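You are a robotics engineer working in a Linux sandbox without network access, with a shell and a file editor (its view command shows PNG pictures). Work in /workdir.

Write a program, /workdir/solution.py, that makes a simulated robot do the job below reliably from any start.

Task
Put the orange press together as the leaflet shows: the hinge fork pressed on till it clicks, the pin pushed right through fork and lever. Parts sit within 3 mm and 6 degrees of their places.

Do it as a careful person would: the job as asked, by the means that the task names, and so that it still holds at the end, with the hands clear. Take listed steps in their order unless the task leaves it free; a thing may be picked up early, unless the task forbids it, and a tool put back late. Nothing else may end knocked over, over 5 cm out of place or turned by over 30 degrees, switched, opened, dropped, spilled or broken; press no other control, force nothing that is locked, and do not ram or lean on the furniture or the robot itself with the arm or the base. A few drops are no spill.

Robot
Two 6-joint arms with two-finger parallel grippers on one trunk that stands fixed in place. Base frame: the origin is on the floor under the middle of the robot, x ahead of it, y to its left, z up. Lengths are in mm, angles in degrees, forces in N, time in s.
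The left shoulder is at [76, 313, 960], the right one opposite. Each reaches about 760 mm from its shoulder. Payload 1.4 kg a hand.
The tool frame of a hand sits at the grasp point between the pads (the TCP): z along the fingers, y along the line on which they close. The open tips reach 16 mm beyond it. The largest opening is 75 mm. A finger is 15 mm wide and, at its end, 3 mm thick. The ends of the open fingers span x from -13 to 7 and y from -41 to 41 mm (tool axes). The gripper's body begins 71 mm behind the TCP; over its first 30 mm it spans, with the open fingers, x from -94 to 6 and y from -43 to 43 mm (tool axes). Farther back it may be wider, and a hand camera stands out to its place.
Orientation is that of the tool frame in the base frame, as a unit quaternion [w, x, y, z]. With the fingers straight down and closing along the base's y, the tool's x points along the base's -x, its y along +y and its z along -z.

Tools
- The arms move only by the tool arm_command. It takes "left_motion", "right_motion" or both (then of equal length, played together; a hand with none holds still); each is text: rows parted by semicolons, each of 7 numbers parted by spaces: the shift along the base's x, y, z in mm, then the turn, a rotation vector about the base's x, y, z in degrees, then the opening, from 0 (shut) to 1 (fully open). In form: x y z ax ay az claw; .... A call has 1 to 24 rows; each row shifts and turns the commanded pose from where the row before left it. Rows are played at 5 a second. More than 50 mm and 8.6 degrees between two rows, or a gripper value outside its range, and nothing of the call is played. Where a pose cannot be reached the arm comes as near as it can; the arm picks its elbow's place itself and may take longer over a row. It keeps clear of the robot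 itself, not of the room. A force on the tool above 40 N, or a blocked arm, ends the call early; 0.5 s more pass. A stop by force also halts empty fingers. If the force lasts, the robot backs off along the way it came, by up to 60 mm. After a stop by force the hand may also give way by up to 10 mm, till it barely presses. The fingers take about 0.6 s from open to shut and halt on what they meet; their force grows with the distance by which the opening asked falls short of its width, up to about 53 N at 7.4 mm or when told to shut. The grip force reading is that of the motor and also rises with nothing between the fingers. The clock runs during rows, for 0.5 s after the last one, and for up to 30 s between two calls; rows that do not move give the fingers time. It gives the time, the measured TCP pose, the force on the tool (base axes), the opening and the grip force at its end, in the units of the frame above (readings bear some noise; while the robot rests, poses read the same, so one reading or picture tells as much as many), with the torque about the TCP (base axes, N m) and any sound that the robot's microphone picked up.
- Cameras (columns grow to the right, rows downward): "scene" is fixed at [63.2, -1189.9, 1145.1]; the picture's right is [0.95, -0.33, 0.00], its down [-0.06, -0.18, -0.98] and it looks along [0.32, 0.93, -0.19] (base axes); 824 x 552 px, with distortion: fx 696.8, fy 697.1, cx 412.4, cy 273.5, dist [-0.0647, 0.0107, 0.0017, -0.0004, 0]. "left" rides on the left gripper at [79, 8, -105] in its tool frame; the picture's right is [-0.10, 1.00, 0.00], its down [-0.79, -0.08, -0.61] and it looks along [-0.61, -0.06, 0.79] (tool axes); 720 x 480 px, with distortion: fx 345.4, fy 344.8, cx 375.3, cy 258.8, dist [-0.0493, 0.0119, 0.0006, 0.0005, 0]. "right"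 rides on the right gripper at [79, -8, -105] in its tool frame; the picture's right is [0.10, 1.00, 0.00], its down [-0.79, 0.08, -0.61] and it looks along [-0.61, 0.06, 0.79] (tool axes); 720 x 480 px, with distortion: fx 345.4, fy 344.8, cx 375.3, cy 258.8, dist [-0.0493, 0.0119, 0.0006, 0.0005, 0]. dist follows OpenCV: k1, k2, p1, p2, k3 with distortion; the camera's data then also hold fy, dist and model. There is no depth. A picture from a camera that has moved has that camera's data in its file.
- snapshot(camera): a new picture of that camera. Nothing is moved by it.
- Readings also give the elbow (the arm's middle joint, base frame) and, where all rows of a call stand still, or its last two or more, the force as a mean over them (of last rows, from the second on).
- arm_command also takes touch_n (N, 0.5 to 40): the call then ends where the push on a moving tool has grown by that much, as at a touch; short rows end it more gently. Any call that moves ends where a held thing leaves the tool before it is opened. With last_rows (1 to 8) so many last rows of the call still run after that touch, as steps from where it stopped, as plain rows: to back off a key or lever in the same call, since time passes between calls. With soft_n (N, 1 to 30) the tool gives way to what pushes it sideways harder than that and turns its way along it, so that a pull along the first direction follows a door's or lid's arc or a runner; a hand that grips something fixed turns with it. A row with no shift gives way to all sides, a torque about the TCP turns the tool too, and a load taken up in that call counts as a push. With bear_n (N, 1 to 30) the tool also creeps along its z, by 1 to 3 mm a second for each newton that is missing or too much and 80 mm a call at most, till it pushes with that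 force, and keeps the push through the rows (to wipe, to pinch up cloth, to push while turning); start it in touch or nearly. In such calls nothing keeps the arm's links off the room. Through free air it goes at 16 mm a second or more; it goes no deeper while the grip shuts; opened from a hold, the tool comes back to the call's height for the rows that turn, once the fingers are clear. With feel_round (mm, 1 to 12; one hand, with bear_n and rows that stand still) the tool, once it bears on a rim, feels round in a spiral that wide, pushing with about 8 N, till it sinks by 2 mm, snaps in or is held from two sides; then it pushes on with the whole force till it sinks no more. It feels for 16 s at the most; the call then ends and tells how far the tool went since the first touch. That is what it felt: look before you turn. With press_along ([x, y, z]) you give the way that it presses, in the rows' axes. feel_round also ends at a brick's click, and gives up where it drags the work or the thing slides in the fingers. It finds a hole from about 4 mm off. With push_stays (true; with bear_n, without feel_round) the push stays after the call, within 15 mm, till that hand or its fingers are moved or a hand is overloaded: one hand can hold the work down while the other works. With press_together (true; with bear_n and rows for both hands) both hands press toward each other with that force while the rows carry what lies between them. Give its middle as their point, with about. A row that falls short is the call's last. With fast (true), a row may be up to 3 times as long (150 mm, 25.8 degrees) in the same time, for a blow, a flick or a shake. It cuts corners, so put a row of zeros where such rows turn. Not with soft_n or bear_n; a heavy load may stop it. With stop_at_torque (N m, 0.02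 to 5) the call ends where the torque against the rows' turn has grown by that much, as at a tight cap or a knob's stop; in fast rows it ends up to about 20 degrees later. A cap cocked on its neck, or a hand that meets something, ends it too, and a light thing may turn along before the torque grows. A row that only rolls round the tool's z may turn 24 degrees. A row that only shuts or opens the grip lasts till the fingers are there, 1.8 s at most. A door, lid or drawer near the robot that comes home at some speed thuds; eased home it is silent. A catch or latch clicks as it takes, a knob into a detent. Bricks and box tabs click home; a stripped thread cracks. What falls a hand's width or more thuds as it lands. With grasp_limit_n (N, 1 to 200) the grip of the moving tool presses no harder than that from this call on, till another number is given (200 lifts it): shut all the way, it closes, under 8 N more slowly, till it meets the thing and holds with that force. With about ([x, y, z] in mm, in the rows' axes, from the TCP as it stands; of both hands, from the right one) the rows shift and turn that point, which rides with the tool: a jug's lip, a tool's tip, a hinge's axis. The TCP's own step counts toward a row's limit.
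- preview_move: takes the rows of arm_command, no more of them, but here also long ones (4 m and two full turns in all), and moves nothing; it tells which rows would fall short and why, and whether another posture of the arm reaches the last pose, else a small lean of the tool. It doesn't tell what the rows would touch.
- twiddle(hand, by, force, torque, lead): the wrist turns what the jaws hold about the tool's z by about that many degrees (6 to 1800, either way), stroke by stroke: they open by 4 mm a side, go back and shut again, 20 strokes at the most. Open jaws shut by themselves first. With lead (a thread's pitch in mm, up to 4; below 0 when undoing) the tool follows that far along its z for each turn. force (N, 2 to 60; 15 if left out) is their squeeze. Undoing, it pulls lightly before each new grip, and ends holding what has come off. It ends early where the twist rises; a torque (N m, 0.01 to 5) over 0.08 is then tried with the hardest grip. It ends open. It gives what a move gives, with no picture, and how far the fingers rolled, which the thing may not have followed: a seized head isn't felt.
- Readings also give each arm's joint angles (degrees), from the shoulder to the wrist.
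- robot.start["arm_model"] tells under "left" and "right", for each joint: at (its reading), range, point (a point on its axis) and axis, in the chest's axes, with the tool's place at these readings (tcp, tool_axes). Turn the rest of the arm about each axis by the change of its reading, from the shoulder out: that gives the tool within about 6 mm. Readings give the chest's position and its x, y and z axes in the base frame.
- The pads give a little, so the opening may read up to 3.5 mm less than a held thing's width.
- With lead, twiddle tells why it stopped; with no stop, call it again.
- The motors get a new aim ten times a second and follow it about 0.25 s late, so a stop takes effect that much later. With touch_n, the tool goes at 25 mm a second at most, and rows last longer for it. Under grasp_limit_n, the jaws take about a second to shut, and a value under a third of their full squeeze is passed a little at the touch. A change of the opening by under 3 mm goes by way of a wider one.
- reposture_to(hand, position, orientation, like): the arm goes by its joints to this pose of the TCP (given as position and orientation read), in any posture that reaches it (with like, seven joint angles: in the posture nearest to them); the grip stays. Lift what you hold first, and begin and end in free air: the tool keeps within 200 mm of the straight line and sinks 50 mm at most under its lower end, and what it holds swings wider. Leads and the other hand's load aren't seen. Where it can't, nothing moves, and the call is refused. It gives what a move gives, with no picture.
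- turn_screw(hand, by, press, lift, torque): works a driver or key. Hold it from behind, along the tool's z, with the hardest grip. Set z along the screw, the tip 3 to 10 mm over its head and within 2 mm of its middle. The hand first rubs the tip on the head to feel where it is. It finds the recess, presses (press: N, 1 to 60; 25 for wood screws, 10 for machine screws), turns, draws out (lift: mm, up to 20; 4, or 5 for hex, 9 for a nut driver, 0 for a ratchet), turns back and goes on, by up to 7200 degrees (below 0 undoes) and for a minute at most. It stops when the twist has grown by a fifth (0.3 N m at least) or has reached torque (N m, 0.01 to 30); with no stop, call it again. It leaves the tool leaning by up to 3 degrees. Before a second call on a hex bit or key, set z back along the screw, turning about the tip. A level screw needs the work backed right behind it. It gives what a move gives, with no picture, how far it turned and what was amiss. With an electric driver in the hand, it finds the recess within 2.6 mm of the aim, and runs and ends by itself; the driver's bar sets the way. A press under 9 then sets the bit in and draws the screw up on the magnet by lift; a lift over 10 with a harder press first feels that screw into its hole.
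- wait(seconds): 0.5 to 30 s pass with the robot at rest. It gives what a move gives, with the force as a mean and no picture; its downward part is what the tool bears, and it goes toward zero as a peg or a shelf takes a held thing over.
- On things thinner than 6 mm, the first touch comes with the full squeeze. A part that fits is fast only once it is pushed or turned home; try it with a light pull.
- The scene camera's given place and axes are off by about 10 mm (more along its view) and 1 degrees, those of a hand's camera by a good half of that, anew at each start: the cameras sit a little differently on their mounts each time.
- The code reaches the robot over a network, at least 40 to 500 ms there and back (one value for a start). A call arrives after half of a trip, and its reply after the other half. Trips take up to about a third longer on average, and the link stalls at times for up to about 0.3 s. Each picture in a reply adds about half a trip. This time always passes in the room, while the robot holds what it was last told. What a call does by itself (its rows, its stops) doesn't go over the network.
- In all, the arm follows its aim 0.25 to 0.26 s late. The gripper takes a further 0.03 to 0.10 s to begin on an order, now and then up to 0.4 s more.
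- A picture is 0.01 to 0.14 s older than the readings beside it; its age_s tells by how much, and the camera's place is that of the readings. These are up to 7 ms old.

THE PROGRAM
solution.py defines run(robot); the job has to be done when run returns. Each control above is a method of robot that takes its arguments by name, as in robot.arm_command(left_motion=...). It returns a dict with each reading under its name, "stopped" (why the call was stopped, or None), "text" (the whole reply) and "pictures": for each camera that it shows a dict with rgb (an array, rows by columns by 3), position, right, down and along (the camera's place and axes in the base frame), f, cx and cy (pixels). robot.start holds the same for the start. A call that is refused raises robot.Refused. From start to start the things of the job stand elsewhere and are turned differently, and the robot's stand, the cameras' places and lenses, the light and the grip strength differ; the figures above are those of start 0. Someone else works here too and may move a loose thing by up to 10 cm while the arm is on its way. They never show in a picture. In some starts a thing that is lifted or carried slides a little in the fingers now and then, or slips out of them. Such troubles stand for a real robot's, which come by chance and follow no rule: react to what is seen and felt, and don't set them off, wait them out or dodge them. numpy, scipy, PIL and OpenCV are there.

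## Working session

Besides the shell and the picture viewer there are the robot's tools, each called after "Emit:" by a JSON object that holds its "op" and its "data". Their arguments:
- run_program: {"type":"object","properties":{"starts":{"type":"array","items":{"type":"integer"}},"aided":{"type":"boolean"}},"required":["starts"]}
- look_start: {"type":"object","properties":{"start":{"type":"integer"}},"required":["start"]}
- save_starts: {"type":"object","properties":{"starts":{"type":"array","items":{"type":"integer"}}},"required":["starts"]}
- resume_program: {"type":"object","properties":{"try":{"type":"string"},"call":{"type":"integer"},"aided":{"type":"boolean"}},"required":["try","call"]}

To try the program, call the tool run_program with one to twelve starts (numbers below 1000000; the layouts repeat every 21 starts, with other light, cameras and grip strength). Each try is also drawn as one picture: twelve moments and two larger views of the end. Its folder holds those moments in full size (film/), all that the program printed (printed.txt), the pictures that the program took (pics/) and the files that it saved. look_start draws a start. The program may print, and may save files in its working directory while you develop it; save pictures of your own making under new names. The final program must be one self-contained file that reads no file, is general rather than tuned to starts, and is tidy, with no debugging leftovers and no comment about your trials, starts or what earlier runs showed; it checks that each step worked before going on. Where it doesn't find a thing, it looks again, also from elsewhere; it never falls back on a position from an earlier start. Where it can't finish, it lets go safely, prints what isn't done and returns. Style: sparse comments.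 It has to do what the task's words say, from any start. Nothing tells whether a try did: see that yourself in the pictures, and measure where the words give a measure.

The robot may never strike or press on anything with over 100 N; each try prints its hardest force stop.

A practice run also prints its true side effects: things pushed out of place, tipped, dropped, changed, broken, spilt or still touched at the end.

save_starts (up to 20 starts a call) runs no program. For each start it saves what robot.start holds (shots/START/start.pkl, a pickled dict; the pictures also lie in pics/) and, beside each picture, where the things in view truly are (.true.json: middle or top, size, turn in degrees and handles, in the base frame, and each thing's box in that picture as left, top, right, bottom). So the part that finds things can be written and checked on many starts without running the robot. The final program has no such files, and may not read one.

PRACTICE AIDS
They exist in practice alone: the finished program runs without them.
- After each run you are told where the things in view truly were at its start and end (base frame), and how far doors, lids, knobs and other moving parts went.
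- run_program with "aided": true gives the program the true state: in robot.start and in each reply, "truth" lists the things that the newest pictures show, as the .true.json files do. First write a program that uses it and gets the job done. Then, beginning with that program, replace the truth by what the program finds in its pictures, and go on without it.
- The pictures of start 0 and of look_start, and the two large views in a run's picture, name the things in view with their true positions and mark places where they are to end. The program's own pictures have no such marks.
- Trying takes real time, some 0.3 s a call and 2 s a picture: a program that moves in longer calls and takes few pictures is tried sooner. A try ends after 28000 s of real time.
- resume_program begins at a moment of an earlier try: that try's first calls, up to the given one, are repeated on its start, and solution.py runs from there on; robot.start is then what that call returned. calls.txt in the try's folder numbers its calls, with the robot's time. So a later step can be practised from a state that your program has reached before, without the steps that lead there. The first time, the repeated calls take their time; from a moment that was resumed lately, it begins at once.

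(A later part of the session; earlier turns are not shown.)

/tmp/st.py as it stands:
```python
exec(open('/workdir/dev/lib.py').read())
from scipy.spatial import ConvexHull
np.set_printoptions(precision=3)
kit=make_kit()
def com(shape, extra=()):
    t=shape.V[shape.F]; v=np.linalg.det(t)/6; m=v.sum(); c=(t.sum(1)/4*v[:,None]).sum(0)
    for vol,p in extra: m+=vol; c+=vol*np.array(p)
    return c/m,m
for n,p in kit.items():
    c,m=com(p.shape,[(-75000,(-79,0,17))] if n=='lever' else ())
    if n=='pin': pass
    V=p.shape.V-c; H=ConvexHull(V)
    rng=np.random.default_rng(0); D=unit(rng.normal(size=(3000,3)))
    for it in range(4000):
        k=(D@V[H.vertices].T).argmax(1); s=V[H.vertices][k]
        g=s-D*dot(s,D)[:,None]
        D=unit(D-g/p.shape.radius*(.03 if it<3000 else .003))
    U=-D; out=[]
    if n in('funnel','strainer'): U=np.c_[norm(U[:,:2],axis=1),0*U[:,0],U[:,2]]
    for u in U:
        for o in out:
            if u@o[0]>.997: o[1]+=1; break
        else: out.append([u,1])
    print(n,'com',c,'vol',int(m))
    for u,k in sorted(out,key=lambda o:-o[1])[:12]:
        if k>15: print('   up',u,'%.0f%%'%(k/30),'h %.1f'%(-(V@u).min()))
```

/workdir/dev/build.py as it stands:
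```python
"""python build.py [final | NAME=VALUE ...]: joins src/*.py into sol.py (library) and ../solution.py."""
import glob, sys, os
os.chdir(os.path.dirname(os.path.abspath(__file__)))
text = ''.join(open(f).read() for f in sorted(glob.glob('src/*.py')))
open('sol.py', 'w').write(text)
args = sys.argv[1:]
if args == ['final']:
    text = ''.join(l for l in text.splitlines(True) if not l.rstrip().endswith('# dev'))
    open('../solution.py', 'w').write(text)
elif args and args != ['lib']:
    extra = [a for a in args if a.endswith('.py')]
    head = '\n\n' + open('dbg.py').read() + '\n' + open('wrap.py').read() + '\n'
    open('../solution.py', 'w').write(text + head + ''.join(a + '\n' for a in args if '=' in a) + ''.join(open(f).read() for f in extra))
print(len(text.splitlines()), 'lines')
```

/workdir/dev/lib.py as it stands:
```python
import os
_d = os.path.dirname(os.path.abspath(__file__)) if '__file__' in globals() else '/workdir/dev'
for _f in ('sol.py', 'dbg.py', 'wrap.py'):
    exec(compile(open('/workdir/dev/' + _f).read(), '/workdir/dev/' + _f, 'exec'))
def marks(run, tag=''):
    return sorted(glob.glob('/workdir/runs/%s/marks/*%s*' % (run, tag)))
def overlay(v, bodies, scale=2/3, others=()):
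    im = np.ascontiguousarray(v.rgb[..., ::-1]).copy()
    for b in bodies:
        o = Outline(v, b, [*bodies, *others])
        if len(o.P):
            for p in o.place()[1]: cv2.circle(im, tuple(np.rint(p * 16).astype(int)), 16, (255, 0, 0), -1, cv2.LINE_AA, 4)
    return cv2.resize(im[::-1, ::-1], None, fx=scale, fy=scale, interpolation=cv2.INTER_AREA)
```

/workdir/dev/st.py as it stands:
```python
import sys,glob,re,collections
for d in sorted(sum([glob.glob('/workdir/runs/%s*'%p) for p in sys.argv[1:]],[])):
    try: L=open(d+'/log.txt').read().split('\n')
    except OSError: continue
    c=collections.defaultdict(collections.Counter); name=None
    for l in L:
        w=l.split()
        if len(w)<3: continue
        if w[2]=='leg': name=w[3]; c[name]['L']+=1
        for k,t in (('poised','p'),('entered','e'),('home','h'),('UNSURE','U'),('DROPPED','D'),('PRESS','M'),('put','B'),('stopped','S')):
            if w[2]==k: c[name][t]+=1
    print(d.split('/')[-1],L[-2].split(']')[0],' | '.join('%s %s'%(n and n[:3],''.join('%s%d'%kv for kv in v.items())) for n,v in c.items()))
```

Emit:
{"op": "run_program", "data": {"starts": [59,60,61,62,63,64,65,66,68,203]}}

```text
start 59: the program ran to its end; ended at 628 s after 369 calls; force stops 0; side effects: none; picture: runs/028_start59/film.png
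truly, at the start (base frame, mm): column sleeve middle [308.0, 155.0, 777.0], turned 171.0 degrees; ring bracket middle [474.0, -183.0, 757.0], turned -109.0 degrees; juice funnel middle [514.0, 343.0, 771.0], turned 8.0 degrees; cone strainer middle [281.0, 349.0, 765.0], turned 107.0 degrees; press lever middle [477.0, 215.0, 774.0], turned 177.0 degrees; hinge pin middle [303.0, 18.0, 749.0], turned 24.0 degrees; hinge fork middle [323.0, -265.0, 768.0], turned 32.0 degrees; orange press base middle [465.0, 52.0, 812.0], turned -90.0 degrees; clay griddle middle [340.0, -430.0, 755.0], turned -70.0 degrees
truly, at the end (base frame, mm): column sleeve middle [465.0, -10.0, 793.0], turned 90.0 degrees; ring bracket middle [465.0, 46.0, 846.0], turned -90.0 degrees; juice funnel middle [464.0, 69.0, 835.0], turned 129.0 degrees; cone strainer middle [463.0, 69.0, 866.0], turned 103.0 degrees; press lever middle [464.0, 82.0, 894.0], turned -89.0 degrees; hinge pin middle [456.0, -10.0, 907.0], turned -91.0 degrees; hinge fork middle [465.0, -13.0, 894.0], turned -90.0 degrees; clay griddle middle [340.0, -430.0, 755.0], turned -70.0 degrees; brazier base middle [391.0, -635.0, 799.0], turned -90.0 degrees; pot frame middle [525.0, -410.0, 750.0], turned -90.0 degrees
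done
cpu 60 missing []

start 60: the program ran to its end; ended at 631 s after 384 calls; force stops 0; side effects: none; picture: runs/028_start60/film.png
truly, at the start (base frame, mm): column sleeve middle [459.0, -175.0, 777.0], turned -95.0 degrees; ring bracket middle [628.0, -349.0, 757.0], turned -170.0 degrees; juice funnel middle [643.0, 287.0, 771.0], turned 57.0 degrees; cone strainer middle [443.0, 258.0, 765.0], turned -46.0 degrees; press lever middle [469.0, 119.0, 774.0], turned 175.0 degrees; hinge pin middle [473.0, -79.0, 749.0], turned 172.0 degrees; hinge fork middle [440.0, -264.0, 768.0], turned 111.0 degrees; clay griddle middle [440.0, -530.0, 755.0], turned -70.0 degrees; banana leaf tamale middle [240.0, 716.0, 760.0], turned 2.0 degrees; corn husk tamale middle [310.0, 716.0, 760.0], turned 1.0 degrees; banana leaf tamale middle [378.0, 716.0, 760.0], turned 2.0 degrees; corn husk tamale middle [450.0, 716.0, 760.0], turned -1.0 degrees; tamale tray middle [345.0, 780.0, 746.0], turned 0.0 degrees; brazier base middle [491.0, -735.0, 799.0], turned -90.0 degrees
truly, at the end (base frame, mm): column sleeve middle [565.0, -111.0, 793.0], turned -90.0 degrees; ring bracket middle [565.0, -54.0, 846.0], turned -90.0 degrees; juice funnel middle [564.0, -30.0, 835.0], turned 99.0 degrees; cone strainer middle [563.0, -30.0, 866.0], turned -35.0 degrees; press lever middle [566.0, -19.0, 895.0], turned -90.0 degrees; hinge pin middle [556.0, -111.0, 907.0], turned -89.0 degrees; hinge fork middle [565.0, -113.0, 894.0], turned -90.0 degrees; clay griddle middle [440.0, -530.0, 755.0], turned -70.0 degrees; corn husk tamale middle [310.0, 716.0, 760.0], turned 1.0 degrees; banana leaf tamale middle [240.0, 716.0, 760.0], turned 2.0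 degrees; banana leaf tamale middle [378.0, 716.0, 760.0], turned 2.0 degrees; corn husk tamale middle [450.0, 716.0, 760.0], turned -1.0 degrees; pot frame middle [625.0, -510.0, 750.0], turned -90.0 degrees; brazier base middle [491.0, -735.0, 799.0], turned -90.0 degrees; tamale tray middle [345.0, 780.0, 746.0], turned 0.0 degrees
done
cpu 58 missing []

start 61: the program ran to its end; ended at 691 s after 457 calls; force stops 0; side effects: none; picture: runs/028_start61/film.png
truly, at the start (base frame, mm): column sleeve middle [454.0, -193.0, 777.0], turned 122.0 degrees; ring bracket middle [562.0, -356.0, 757.0], turned 174.0 degrees; juice funnel middle [740.0, 111.0, 771.0], turned -123.0 degrees; cone strainer middle [459.0, 236.0, 765.0], turned 13.0 degrees; press lever middle [522.0, 75.0, 774.0], turned 164.0 degrees; hinge pin middle [371.0, -162.0, 749.0], turned 93.0 degrees; hinge fork middle [463.0, -261.0, 768.0], turned 69.0 degrees; corn husk tamale middle [310.0, 616.0, 760.0], turned 1.0 degrees; banana leaf tamale middle [240.0, 616.0, 760.0], turned 2.0 degrees; banana leaf tamale middle [378.0, 616.0, 760.0], turned 2.0 degrees; corn husk tamale middle [450.0, 616.0, 760.0], turned -1.0 degrees; clay griddle middle [440.0, -630.0, 755.0], turned -70.0 degrees; tamale tray middle [345.0, 680.0, 746.0], turned 0.0 degrees; banana leaf tamale middle [313.0, 746.0, 760.0], turned -2.0 degrees; corn husk tamale middle [381.0, 746.0, 760.0], turned -1.0 degrees; banana leaf tamale middle [451.0, 746.0, 760.0], turned -2.0 degrees
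truly, at the end (base frame, mm): column sleeve middle [565.0, -211.0, 793.0], turned 90.0 degrees; ring bracket middle [565.0, -154.0, 846.0], turned -90.0 degrees; juice funnel middle [565.0, -132.0, 835.0], turned -150.0 degrees; cone strainer middle [565.0, -130.0, 866.0], turned 33.0 degrees; press lever middle [565.0, -119.0, 894.0], turned -90.0 degrees; hinge pin middle [557.0, -210.0, 907.0], turned -89.0 degrees; hinge fork middle [565.0, -213.0, 894.0], turned -90.0 degrees; corn husk tamale middle [310.0, 616.0, 760.0], turned 1.0 degrees; banana leaf tamale middle [378.0, 616.0, 760.0], turned 2.0 degrees; banana leaf tamale middle [240.0, 616.0, 760.0], turned 2.0 degrees; corn husk tamale middle [450.0, 616.0, 760.0], turned -1.0 degrees; clay griddle middle [440.0, -630.0, 755.0], turned -70.0 degrees; tamale tray middle [345.0, 680.0, 746.0], turned 0.0 degrees; banana leaf tamale middle [313.0, 746.0, 760.0], turned -2.0 degrees; corn husk tamale middle [381.0, 746.0, 760.0], turned -1.0 degrees; banana leaf tamale middle [451.0, 746.0, 760.0], turned -2.0 degrees
done
cpu 64 missing []

start 62: the program ran to its end; ended at 768 s after 488 calls; force stops 0; side effects: none; picture: runs/028_start62/film.png
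truly, at the start (base frame, mm): column sleeve middle [512.0, -117.0, 777.0], turned 115.0 degrees; ring bracket middle [540.0, -245.0, 757.0], turned 25.0 degrees; juice funnel middle [738.0, 292.0, 771.0], turned -122.0 degrees; cone strainer middle [457.0, 373.0, 765.0], turned -141.0 degrees; press lever middle [530.0, 203.0, 774.0], turned 32.0 degrees; hinge pin middle [462.0, -7.0, 749.0], turned 116.0 degrees; hinge fork middle [412.0, -303.0, 768.0], turned -36.0 degrees; clay griddle middle [490.0, -480.0, 755.0], turned -70.0 degrees; banana leaf tamale middle [290.0, 766.0, 760.0], turned 2.0 degrees; corn husk tamale middle [360.0, 766.0, 760.0], turned 1.0 degrees; banana leaf tamale middle [428.0, 766.0, 760.0], turned 2.0 degrees; corn husk tamale middle [500.0, 766.0, 760.0], turned -1.0 degrees; brazier base middle [541.0, -685.0, 799.0], turned -90.0 degrees; tamale tray middle [395.0, 830.0, 746.0], turned 0.0 degrees
truly, at the end (base frame, mm): column sleeve middle [614.0, -61.0, 793.0], turned 90.0 degrees; ring bracket middle [615.0, -4.0, 846.0], turned -90.0 degrees; juice funnel middle [615.0, 20.0, 835.0], turned -111.0 degrees; cone strainer middle [616.0, 19.0, 866.0], turned 163.0 degrees; press lever middle [615.0, 31.0, 895.0], turned -90.0 degrees; hinge pin middle [607.0, -61.0, 907.0], turned -89.0 degrees; hinge fork middle [615.0, -63.0, 894.0], turned -90.0 degrees; clay griddle middle [490.0, -480.0, 755.0], turned -70.0 degrees; banana leaf tamale middle [290.0, 766.0, 760.0], turned 2.0 degrees; brazier base middle [541.0, -685.0, 799.0], turned -90.0 degrees; pot frame middle [675.0, -460.0, 750.0], turned -90.0 degrees
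done
cpu 70 missing []

start 63: the program ran to its end; ended at 824 s after 520 calls; force stops 0; side effects: none; picture: runs/028_start63/film.png
truly, at the start (base frame, mm): column sleeve middle [463.0, -29.0, 777.0], turned 88.0 degrees; ring bracket middle [611.0, -234.0, 757.0], turned -114.0 degrees; juice funnel middle [645.0, 300.0, 771.0], turned -90.0 degrees; cone strainer middle [516.0, 305.0, 765.0], turned -76.0 degrees; press lever middle [536.0, 178.0, 774.0], turned -174.0 degrees; hinge pin middle [476.0, 25.0, 749.0], turned -105.0 degrees; hinge fork middle [470.0, -136.0, 768.0], turned 4.0 degrees; clay griddle middle [490.0, -480.0, 755.0], turned -70.0 degrees; banana leaf tamale middle [290.0, 766.0, 760.0], turned 2.0 degrees; corn husk tamale middle [360.0, 766.0, 760.0], turned 1.0 degrees; banana leaf tamale middle [428.0, 766.0, 760.0], turned 2.0 degrees; brazier base middle [541.0, -685.0, 799.0], turned -90.0 degrees; corn husk tamale middle [500.0, 766.0, 760.0], turned -1.0 degrees; tamale tray middle [395.0, 830.0, 746.0], turned 0.0 degrees
truly, at the end (base frame, mm): column sleeve middle [615.0, -61.0, 793.0], turned 90.0 degrees; ring bracket middle [615.0, -4.0, 846.0], turned -90.0 degrees; juice funnel middle [614.0, 20.0, 835.0], turned -65.0 degrees; cone strainer middle [615.0, 19.0, 866.0], turned -133.0 degrees; press lever middle [615.0, 31.0, 895.0], turned -90.0 degrees; hinge pin middle [607.0, -60.0, 907.0], turned -91.0 degrees; hinge fork middle [615.0, -63.0, 894.0], turned -90.0 degrees; clay griddle middle [490.0, -480.0, 755.0], turned -70.0 degrees; banana leaf tamale middle [290.0, 766.0, 760.0], turned 2.0 degrees; brazier base middle [541.0, -685.0, 799.0], turned -90.0 degrees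; banana leaf tamale middle [428.0, 766.0, 760.0], turned 2.0 degrees; pot frame middle [675.0, -460.0, 750.0], turned -90.0 degrees
done
cpu 59 missing []

start 64: the program ran to its end; ended at 609 s after 403 calls; force stops 0; side effects: none; picture: runs/028_start64/film.png
truly, at the start (base frame, mm): column sleeve middle [254.0, -203.0, 777.0], turned 14.0 degrees; ring bracket middle [468.0, -287.0, 757.0], turned -135.0 degrees; juice funnel middle [622.0, 306.0, 771.0], turned 6.0 degrees; cone strainer middle [316.0, 342.0, 765.0], turned -29.0 degrees; press lever middle [388.0, 176.0, 774.0], turned 162.0 degrees; hinge pin middle [279.0, -75.0, 749.0], turned 5.0 degrees; hinge fork middle [265.0, -349.0, 768.0], turned 167.0 degrees; orange press base middle [465.0, -48.0, 812.0], turned -90.0 degrees; banana leaf tamale middle [278.0, 716.0, 760.0], turned 2.0 degrees; corn husk tamale middle [210.0, 716.0, 760.0], turned 1.0 degrees; corn husk tamale middle [350.0, 716.0, 760.0], turned -1.0 degrees; banana leaf tamale middle [140.0, 716.0, 760.0], turned 2.0 degrees; clay griddle middle [340.0, -530.0, 755.0], turned -70.0 degrees; orange press leaflet middle [699.0, 26.0, 873.0], turned -89.0 degrees; tamale tray middle [245.0, 780.0, 746.0], turned 0.0 degrees; pot frame middle [525.0, -510.0, 750.0], turned -90.0 degrees
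truly, at the end (base frame, mm): column sleeve middle [465.0, -111.0, 793.0], turned -90.0 degrees; ring bracket middle [465.0, -54.0, 846.0], turned -90.0 degrees; juice funnel middle [464.0, -30.0, 835.0], turned 43.0 degrees; cone strainer middle [465.0, -29.0, 866.0], turned 176.0 degrees; press lever middle [467.0, -19.0, 895.0], turned -91.0 degrees; hinge pin middle [456.0, -110.0, 907.0], turned -91.0 degrees; hinge fork middle [465.0, -113.0, 894.0], turned -91.0 degrees; clay griddle middle [340.0, -530.0, 755.0], turned -70.0 degrees; pot frame middle [525.0, -510.0, 750.0], turned -90.0 degrees; banana leaf tamale middle [278.0, 716.0, 760.0], turned 2.0 degrees; corn husk tamale middle [350.0, 716.0, 760.0], turned -1.0 degrees; corn husk tamale middle [210.0, 716.0, 760.0], turned 1.0 degrees; brazier base middle [391.0, -735.0, 799.0], turned -90.0 degrees; banana leaf tamale middle [140.0, 716.0, 760.0], turned 2.0 degrees; tamale tray middle [245.0, 780.0, 746.0], turned 0.0 degrees
done
cpu 60 missing []

start 65: the program ran to its end; ended at 630 s after 340 calls; force stops 0; side effects: none; picture: runs/028_start65/film.png
truly, at the start (base frame, mm): column sleeve middle [468.0, -69.0, 777.0], turned 153.0 degrees; ring bracket middle [584.0, -239.0, 757.0], turned 166.0 degrees; juice funnel middle [690.0, 259.0, 771.0], turned 174.0 degrees; cone strainer middle [477.0, 318.0, 765.0], turned -19.0 degrees; press lever middle [447.0, 126.0, 774.0], turned 179.0 degrees; hinge pin middle [433.0, -142.0, 749.0], turned 18.0 degrees; hinge fork middle [420.0, -221.0, 768.0], turned 73.0 degrees; clay griddle middle [440.0, -530.0, 755.0], turned -70.0 degrees; banana leaf tamale middle [240.0, 716.0, 760.0], turned 2.0 degrees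; corn husk tamale middle [310.0, 716.0, 760.0], turned 1.0 degrees; banana leaf tamale middle [378.0, 716.0, 760.0], turned 2.0 degrees; corn husk tamale middle [450.0, 716.0, 760.0], turned -1.0 degrees; brazier base middle [491.0, -735.0, 799.0], turned -90.0 degrees; pot frame middle [625.0, -510.0, 750.0], turned -90.0 degrees; tamale tray middle [345.0, 780.0, 746.0], turned 0.0 degrees
truly, at the end (base frame, mm): column sleeve middle [565.0, -111.0, 793.0], turned 180.0 degrees; ring bracket middle [565.0, -54.0, 846.0], turned -90.0 degrees; juice funnel middle [565.0, -29.0, 835.0], turned 141.0 degrees; cone strainer middle [566.0, -29.0, 866.0], turned -13.0 degrees; press lever middle [566.0, -19.0, 895.0], turned -90.0 degrees; hinge pin middle [557.0, -110.0, 907.0], turned -90.0 degrees; hinge fork middle [565.0, -113.0, 894.0], turned -90.0 degrees; clay griddle middle [440.0, -530.0, 755.0], turned -70.0 degrees; corn husk tamale middle [310.0, 716.0, 760.0], turned 1.0 degrees; banana leaf tamale middle [240.0, 716.0, 760.0], turned 2.0 degrees; banana leaf tamale middle [378.0, 716.0, 760.0], turned 2.0 degrees; corn husk tamale middle [450.0, 716.0, 760.0], turned -1.0 degrees; pot frame middle [625.0, -510.0, 750.0], turned -90.0 degrees; brazier base middle [491.0, -735.0, 799.0], turned -90.0 degrees; tamale tray middle [345.0, 780.0, 746.0], turned 0.0 degrees
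done
cpu 54 missing []

start 66: the program ran to its end; ended at 654 s after 376 calls; force stops 0; side effects: none; picture: runs/028_start66/film.png
truly, at the start (base frame, mm): column sleeve middle [259.0, -310.0, 777.0], turned -25.0 degrees; ring bracket middle [516.0, -273.0, 757.0], turned 62.0 degrees; juice funnel middle [511.0, 321.0, 771.0], turned 84.0 degrees; cone strainer middle [303.0, 331.0, 765.0], turned 103.0 degrees; press lever middle [362.0, 117.0, 774.0], turned -177.0 degrees; hinge pin middle [299.0, -136.0, 749.0], turned -93.0 degrees; hinge fork middle [336.0, -272.0, 768.0], turned -142.0 degrees; orange press base middle [465.0, -48.0, 812.0], turned -90.0 degrees; banana leaf tamale middle [278.0, 716.0, 760.0], turned 2.0 degrees; corn husk tamale middle [210.0, 716.0, 760.0], turned 1.0 degrees; corn husk tamale middle [350.0, 716.0, 760.0], turned -1.0 degrees; banana leaf tamale middle [140.0, 716.0, 760.0], turned 2.0 degrees; tamale tray middle [245.0, 780.0, 746.0], turned 0.0 degrees; corn husk tamale middle [281.0, 846.0, 760.0], turned -1.0 degrees
truly, at the end (base frame, mm): column sleeve middle [465.0, -110.0, 793.0], turned -180.0 degrees; ring bracket middle [465.0, -54.0, 846.0], turned -90.0 degrees; juice funnel middle [464.0, -30.0, 835.0], turned 136.0 degrees; cone strainer middle [464.0, -29.0, 866.0], turned 97.0 degrees; press lever middle [465.0, -19.0, 895.0], turned -90.0 degrees; hinge pin middle [457.0, -110.0, 907.0], turned -90.0 degrees; hinge fork middle [465.0, -113.0, 894.0], turned -90.0 degrees; clay griddle middle [340.0, -530.0, 755.0], turned -70.0 degrees; pot frame middle [525.0, -510.0, 750.0], turned -90.0 degrees; corn husk tamale middle [210.0, 716.0, 760.0], turned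 1.0 degrees; brazier base middle [391.0, -735.0, 799.0], turned -90.0 degrees; banana leaf tamale middle [140.0, 716.0, 760.0], turned 2.0 degrees; tamale tray middle [245.0, 780.0, 746.0], turned 0.0 degrees
done
cpu 57 missing []

start 68: the program ran to its end; ended at 746 s after 466 calls; force stops 0; side effects: none; picture: runs/028_start68/film.png
truly, at the start (base frame, mm): column sleeve middle [380.0, -131.0, 777.0], turned -165.0 degrees; ring bracket middle [593.0, -295.0, 757.0], turned 114.0 degrees; juice funnel middle [665.0, 327.0, 771.0], turned -37.0 degrees; cone strainer middle [414.0, 269.0, 765.0], turned -69.0 degrees; press lever middle [508.0, 154.0, 774.0], turned -179.0 degrees; hinge pin middle [435.0, -95.0, 749.0], turned 174.0 degrees; hinge fork middle [421.0, -284.0, 768.0], turned -178.0 degrees; orange press base middle [565.0, -48.0, 812.0], turned -90.0 degrees; banana leaf tamale middle [240.0, 716.0, 760.0], turned 2.0 degrees; corn husk tamale middle [310.0, 716.0, 760.0], turned 1.0 degrees; banana leaf tamale middle [378.0, 716.0, 760.0], turned 2.0 degrees; corn husk tamale middle [450.0, 716.0, 760.0], turned -1.0 degrees; tamale tray middle [345.0, 780.0, 746.0], turned 0.0 degrees; banana leaf tamale middle [313.0, 846.0, 760.0], turned -2.0 degrees
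truly, at the end (base frame, mm): column sleeve middle [565.0, -111.0, 793.0], turned 90.0 degrees; ring bracket middle [565.0, -54.0, 846.0], turned -90.0 degrees; juice funnel middle [564.0, -30.0, 835.0], turned -96.0 degrees; cone strainer middle [564.0, -31.0, 866.0], turned -57.0 degrees; press lever middle [566.0, -18.0, 895.0], turned -90.0 degrees; hinge pin middle [556.0, -110.0, 907.0], turned -92.0 degrees; hinge fork middle [565.0, -113.0, 894.0], turned -90.0 degrees; clay griddle middle [440.0, -530.0, 755.0], turned -70.0 degrees; corn husk tamale middle [310.0, 716.0, 760.0], turned 1.0 degrees; banana leaf tamale middle [240.0, 716.0, 760.0], turned 2.0 degrees; banana leaf tamale middle [378.0, 716.0, 760.0], turned 2.0 degrees; corn husk tamale middle [450.0, 716.0, 760.0], turned -1.0 degrees; pot frame middle [625.0, -510.0, 750.0], turned -90.0 degrees; brazier base middle [491.0, -735.0, 799.0], turned -90.0 degrees; tamale tray middle [345.0, 780.0, 746.0], turned 0.0 degrees
done
cpu 57 missing []

start 203: the program ran to its end; ended at 731 s after 359 calls; force stops 0; side effects: none; picture: runs/028_start203/film.png
truly, at the start (base frame, mm): column sleeve middle [412.0, -18.0, 777.0], turned -108.0 degrees; ring bracket middle [302.0, -324.0, 757.0], turned 173.0 degrees; juice funnel middle [654.0, -16.0, 771.0], turned -50.0 degrees; cone strainer middle [598.0, 232.0, 765.0], turned 7.0 degrees; press lever middle [470.0, 51.0, 774.0], turned 131.0 degrees; hinge pin middle [212.0, -170.0, 749.0], turned -106.0 degrees; hinge fork middle [334.0, -90.0, 768.0], turned 21.0 degrees; orange press base middle [437.0, -150.0, 812.0], turned -135.0 degrees; orange press leaflet middle [617.0, -300.0, 873.0], turned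 -135.0 degrees
truly, at the end (base frame, mm): column sleeve middle [392.0, -195.0, 793.0], turned -134.0 degrees; ring bracket middle [432.0, -155.0, 846.0], turned -135.0 degrees; juice funnel middle [448.0, -137.0, 835.0], turned -44.0 degrees; cone strainer middle [448.0, -137.0, 866.0], turned -18.0 degrees; press lever middle [458.0, -131.0, 895.0], turned -136.0 degrees; hinge pin middle [386.0, -188.0, 907.0], turned -136.0 degrees; hinge fork middle [390.0, -197.0, 894.0], turned -135.0 degrees; pot frame middle [152.0, -520.0, 750.0], turned -135.0 degrees; orange press leaflet middle [617.0, -300.0, 873.0], turned -135.0 degrees; orange press base middle [437.0, -150.0, 812.0], turned -135.0 degrees
done
cpu 59 missing []
```

```bash
cd /workdir/dev; python st.py 028 2>&1 | cut -c1-200; cd ../runs; grep -H "DROPPED\|rake\|UNSURE\|put back\|stopped\|blocked\|PRESS MOVED\|no way\|fell short" 028*/log.txt | cut -c1-150; ls /workdir/dev/src; ls 028_start59
```

```text
028_start203 [357 720s sle L1p2e1h1 | rin L1p2e1h1 | fun L1p1e1h1 | str L1p2e1h1 | for L1p1e1h1 | lev L1p3e1h1 | pin L2p3e1h1
028_start59 [367 618s sle L1p2e1h2 | rin L1p1e1h1 | fun L1p3e1h1 | str L1p1e1h3 | for L2p2e1h1 | lev L1p1e1h2 | pin L1p2e1h1
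028_start60 [382 621s sle L1p2e1h3 | rin L1p2e1h1 | fun L1p2e1h1 | str L1p1e1h2 | for L1p2e1h1 | lev L1p1e1h1 | pin L2p2e1h1
028_start61 [455 682s sle L1p2e1h2 | rin L1p1e1h2 | fun L1p2e1h1 | str L1p2e1h1 | for L2p1e1h1 | lev L2p3e1h1 | pin L2p1e1h1
028_start62 [486 757s sle L1p2e1h2 | rin L2p2e1h2 | fun L2p1e1h1 | str L1p1e1h1 | for L1p2e1h2 | lev L1p2e1h7 | pin L2p3e1h1
028_start63 [518 813s sle L1p3e1h3 | rin L1p3e1h2 | fun L1p1e1h1 | str L1p3e1h1 | for L1p3e1h2 | lev L1p6e2h2 | pin L1p6e3h1
028_start64 [401 600s sle L1p1e1h2 | rin L1p1e1h1 | fun L2p3e1h1 | str L1p3e1h1 | for L1p3e1h1 | lev L2p1e1h1 | pin L2D1p1e1h1
028_start65 [338 620s sle L1p1e1h2 | rin L2p1e1h2 | fun L1p1e1h1 | str L1p1e1h1 | for L1p1e1h2 | lev L1p1e1h1 | pin L1p2e1h1
028_start66 [374 644s sle L1p1e1h1 | rin L1p2e1h1 | fun L1p1e1h1 | str L1p2e1h1 | for L1p2e1h1 | lev L1p1e1h2 | pin L2p1e1h1
028_start68 [463 734s sle L1p1e1h3 | rin L2p3e1h2 | fun L1p3e1h1 | str L1p2e1h1 | for L1p1e1h1 | lev L1p1e1h1 | pin L1p6e2h1
028_start64/log.txt:[351 532s] DROPPED pin [278.1 -66.  784.7]
a_geo.py
b_mesh.py
c_kit.py
d_vision.py
e_arm.py
f_plan.py
g_find.py
h_room.py
i_parts.py
j_job.py
calls.pkl
calls.txt
film
film.png
fits.pkl
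log.txt
marks
pics
printed.txt
shots
solution.py
```

View /workdir/runs/028_start63/film.png

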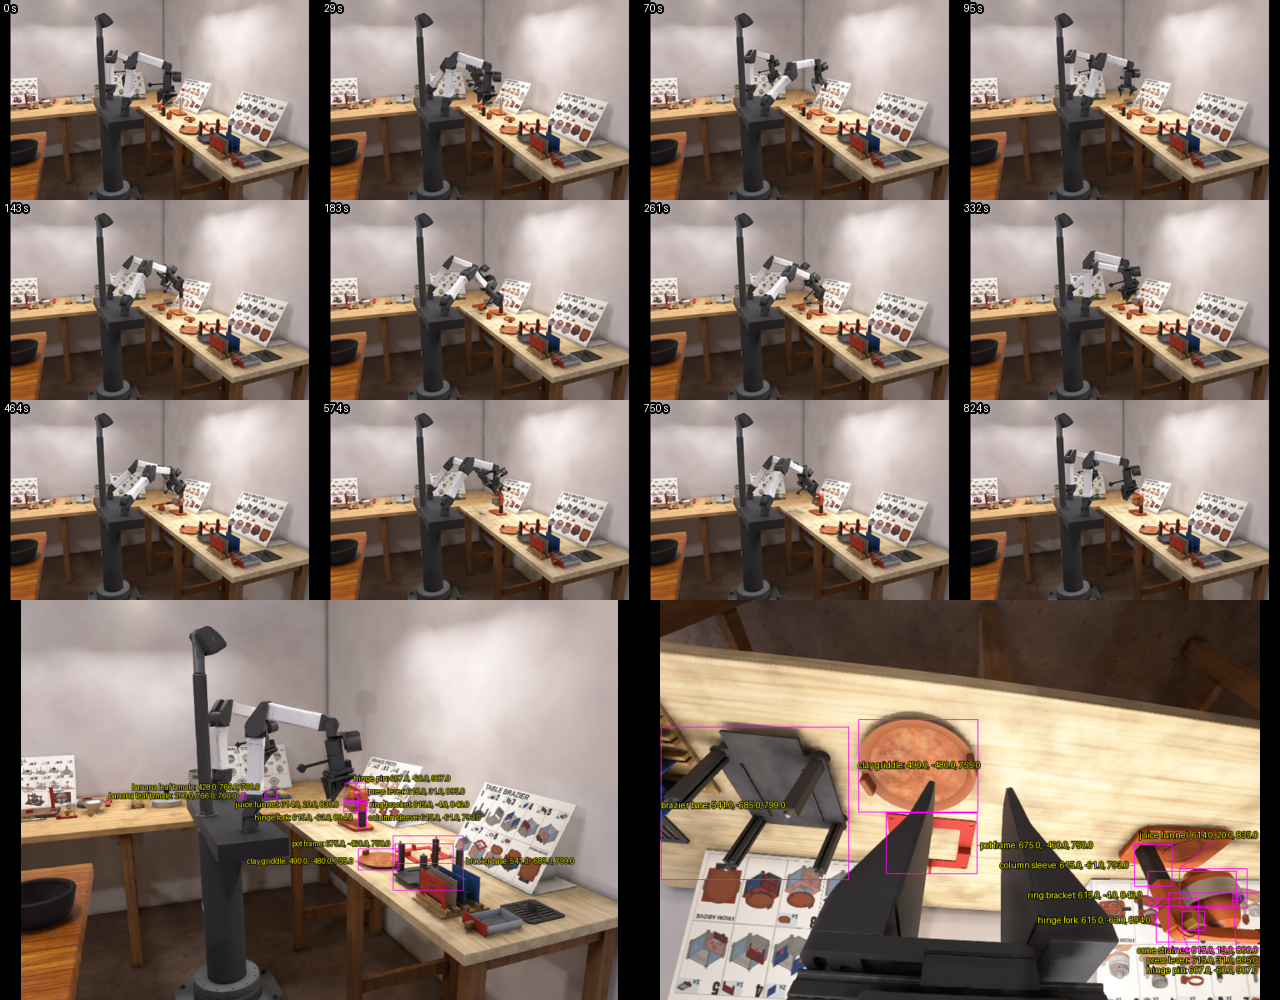

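```bash
cd /workdir/dev; grep -n "slide" src/*.py | head -30; python build.py final; python lint.py ../solution.py; wc -l ../solution.py
```

```text
src/d_vision.py:310:def slide(outlines, reach, pull=.15):
src/d_vision.py:339:        pixels, score = slide(outlines, reach)
src/g_find.py:67:        pixels, score = slide([outline], reach) if len(outline.P) > 10 else (0, 0)
src/i_parts.py:87:            pixels, _ = slide([outline], 24 if lying else 8)
src/i_parts.py:137:            return sum(slide([Outline(v, Body(part.shape, T), others, step=5, most=120)], 6)[1] for v in views)
src/i_parts.py:191:        """Free slides of a body over the table; first those that leave it in the open and well within reach."""
src/i_parts.py:203:        """Tool poses for the shut fingertips to slide a body by d: over the start, at it, and at the end. Or None."""
src/i_parts.py:214:        slide = [shift((d + 15 * unit(d)) * t) @ starts for t in np.linspace(0, 1, 7)]
src/i_parts.py:215:        poses = np.stack([backed(starts, .8, k) for k in (70, 40, 15)] + slide + [backed(slide[-1], .8, 70)], 1)
src/i_parts.py:290:                pixels, rating = slide([Outline(view, body, others, step=5, most=120)], 10 if len(turns) == 1 else 30)
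src/j_job.py:130:    def slide_in(self, name, arm):
src/j_job.py:144:            before = self.slide_in(name, arm) if along < before - 1.5 else along
2207 lines
unused attrs set()
unused globals []
2207 ../solution.py
```

```bash
cd /workdir/dev; sed -n 185,240p src/i_parts.py; cat lint.py; cat build.py
```

```text
        self.floor = TABLE
        if body is None:
            return self.balk(name, 'was not found')
        self.parts[name] = body

    def strokes(self, body):
        """Free slides of a body over the table; first those that leave it in the open and well within reach."""
        points, tree, found = apply(body.T, body.shape.cloud(6)), cKDTree(self.obstacles(body)), []
        for d in level(np.r_[circle(40, 20), circle(70, 20), circle(110, 20)], 0):
            room = np.array([tree.query(points + d * t, distance_upper_bound=70)[0] for t in np.linspace(0, 1, 9)])
            rubs, middle = (room < 4).sum(1), points.mean(0) + d
            far = min(norm(middle[:2] - arm.point[0, :2]) for arm in self.arms)
            here, there = self.wood_round(np.array([middle - d, middle]))
            if rubs.max() <= rubs[0] + 3 and there > min(here - 6, 30):
                found.append((min(room[-1].min(), 60) - max(far - 400, 340 - middle[0], 0) / 2 - norm(d) / 8, d))
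        return [d for _, d in sorted(found, key=lambda f: -f[0])]

    def rake_poses(self, arm, body, d, n=1500):
        """Tool poses for the shut fingertips to slide a body by d: over the start, at it, and at the end. Or None."""
        points, rng = apply(body.T, body.shape.cloud(3)), self.rng
        middle, low, top = points.mean(0), points[:, 2].min(), points[:, 2].max()
        central = points[np.argsort(np.abs((points - middle) @ cross(unit(d), Z)))[:len(points) // 3]]
        tips = rng.choice(central, n) - unit(d) * rng.uniform(10, 30, (n, 1))
        tips[:, 2] = low + 7 + (top - low - 13) * rng.uniform(0, 1, n) ** 2
        outward = np.degrees(np.arctan2(*(middle - arm.point[0])[1::-1]))
        angles = rng.uniform([outward - 70, -72, -180], [outward + 70, 0, 180], (n, 3))
        starts = np.tile(np.eye(4), (n, 1, 1))
        starts[:, :3, :3] = Rotation.from_euler('ZYZ', angles, degrees=True).as_matrix() @ aim(0)
        starts[:, :3, 3] = tips - 16 * starts[:, :3, 2]
        slide = [shift((d + 15 * unit(d)) * t) @ starts for t in np.linspace(0, 1, 7)]
        poses = np.stack([backed(starts, .8, k) for k in (70, 40, 15)] + slide + [backed(slide[-1], .8, 70)], 1)
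        Q = arm.joints(poses.reshape(-1, 4, 4)).reshape(n, -1, 6)
        space, own, best = Space(arm, self.obstacles(body)), Space(arm, points), (0, None)
        for k in np.flatnonzero(arm.slack(Q).min(1) > 4)[:150]:
            room = min(own.clearance(Q[k, :4], 0).min(), 10)
            if room > 4 and own.clearance(Q[k, 4:7], 0).min() < 0:
                room = min(room, space.clearance(Q[k], 0).min() + 1)
                best = max(best, ((room > 4) * (room + 10 - (tips[k, 2] - low) / 8), poses[k, [0, 3, -2]]), key=lambda b: b[0])
        return best[1]

    def rake(self, name):
        """Slides a part that cannot be gripped where it lies toward the open table, if there is a way to."""
        body = self.parts[name]
        ways = ((arm, d, self.rake_poses(arm, body, d)) for d in self.strokes(body)[:24] for arm in self.arms)
        for arm, d, (above, start, end) in islice((way for way in ways if way[2] is not None), 3):
            log('rake', name, arm.side, d, start[:3, 3], start[:3, 2])  # dev
            self.park(self.other(arm))
            before, opening, arm.opening = body.T, arm.opening, 0.
            if self.move(arm, arm.joints(above)[0]):
                if self.respot(name, arm.look()) and apart(before, body.T)[0] < 15:
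                    seen = body.T[:3, 3] - before[:3, 3]
                    if arm.settle(shifted(start, seen), 2, 2):
                        arm.steer(shifted(arm.aimed, end[:3, 3] - start[:3, 3]), 6, touch_n=20)
                        body.T = shifted(body.T, d)
                    arm.steer(backed(arm.tool, .8, 70))
                arm.opening = opening
import ast, sys, re, builtins, symtable
src = open(sys.argv[1]).read(); tree = ast.parse(src)
words = re.findall(r'[A-Za-z_]\w*', src)
for n in ast.walk(tree):
    if isinstance(n, (ast.FunctionDef, ast.ClassDef)) and words.count(n.name) < 2 and not n.name.startswith('__'): print('unused def', n.name)
    if isinstance(n, ast.FunctionDef):
        st = {m.id for m in ast.walk(n) if isinstance(m, ast.Name) and isinstance(m.ctx, ast.Store)} | {a.arg for a in n.args.args}
        ld = {m.id for m in ast.walk(n) if isinstance(m, ast.Name) and isinstance(m.ctx, ast.Load)}
        if st - ld - {'_', 'self'}: print('unused local', n.name, st - ld - {'_', 'self'})
attrs = [(m.attr, isinstance(m.ctx, ast.Store)) for m in ast.walk(tree) if isinstance(m, ast.Attribute)]
print('unused attrs', {a for a, s in attrs if s} - {a for a, s in attrs if not s})
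top = symtable.symtable(src, 'x', 'exec'); names = {s.get_name() for s in top.get_symbols() if s.is_assigned() or s.is_imported()}
print('unused globals', [n for n in names if words.count(n) < 2])
def walk(t):
    for s in t.get_symbols():
        if s.is_global() and s.get_name() not in names and not hasattr(builtins, s.get_name()): print('undefined', t.get_name(), s.get_name())
    for c in t.get_children(): walk(c)
walk(top)
"""python build.py [final | NAME=VALUE ...]: joins src/*.py into sol.py (library) and ../solution.py."""
import glob, sys, os
os.chdir(os.path.dirname(os.path.abspath(__file__)))
text = ''.join(open(f).read() for f in sorted(glob.glob('src/*.py')))
open('sol.py', 'w').write(text)
args = sys.argv[1:]
if args == ['final']:
    text = ''.join(l for l in text.splitlines(True) if not l.rstrip().endswith('# dev'))
    open('../solution.py', 'w').write(text)
elif args and args != ['lib']:
    extra = [a for a in args if a.endswith('.py')]
    head = '\n\n' + open('dbg.py').read() + '\n' + open('wrap.py').read() + '\n'
    open('../solution.py', 'w').write(text + head + ''.join(a + '\n' for a in args if '=' in a) + ''.join(open(f).read() for f in extra))
print(len(text.splitlines()), 'lines')
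```

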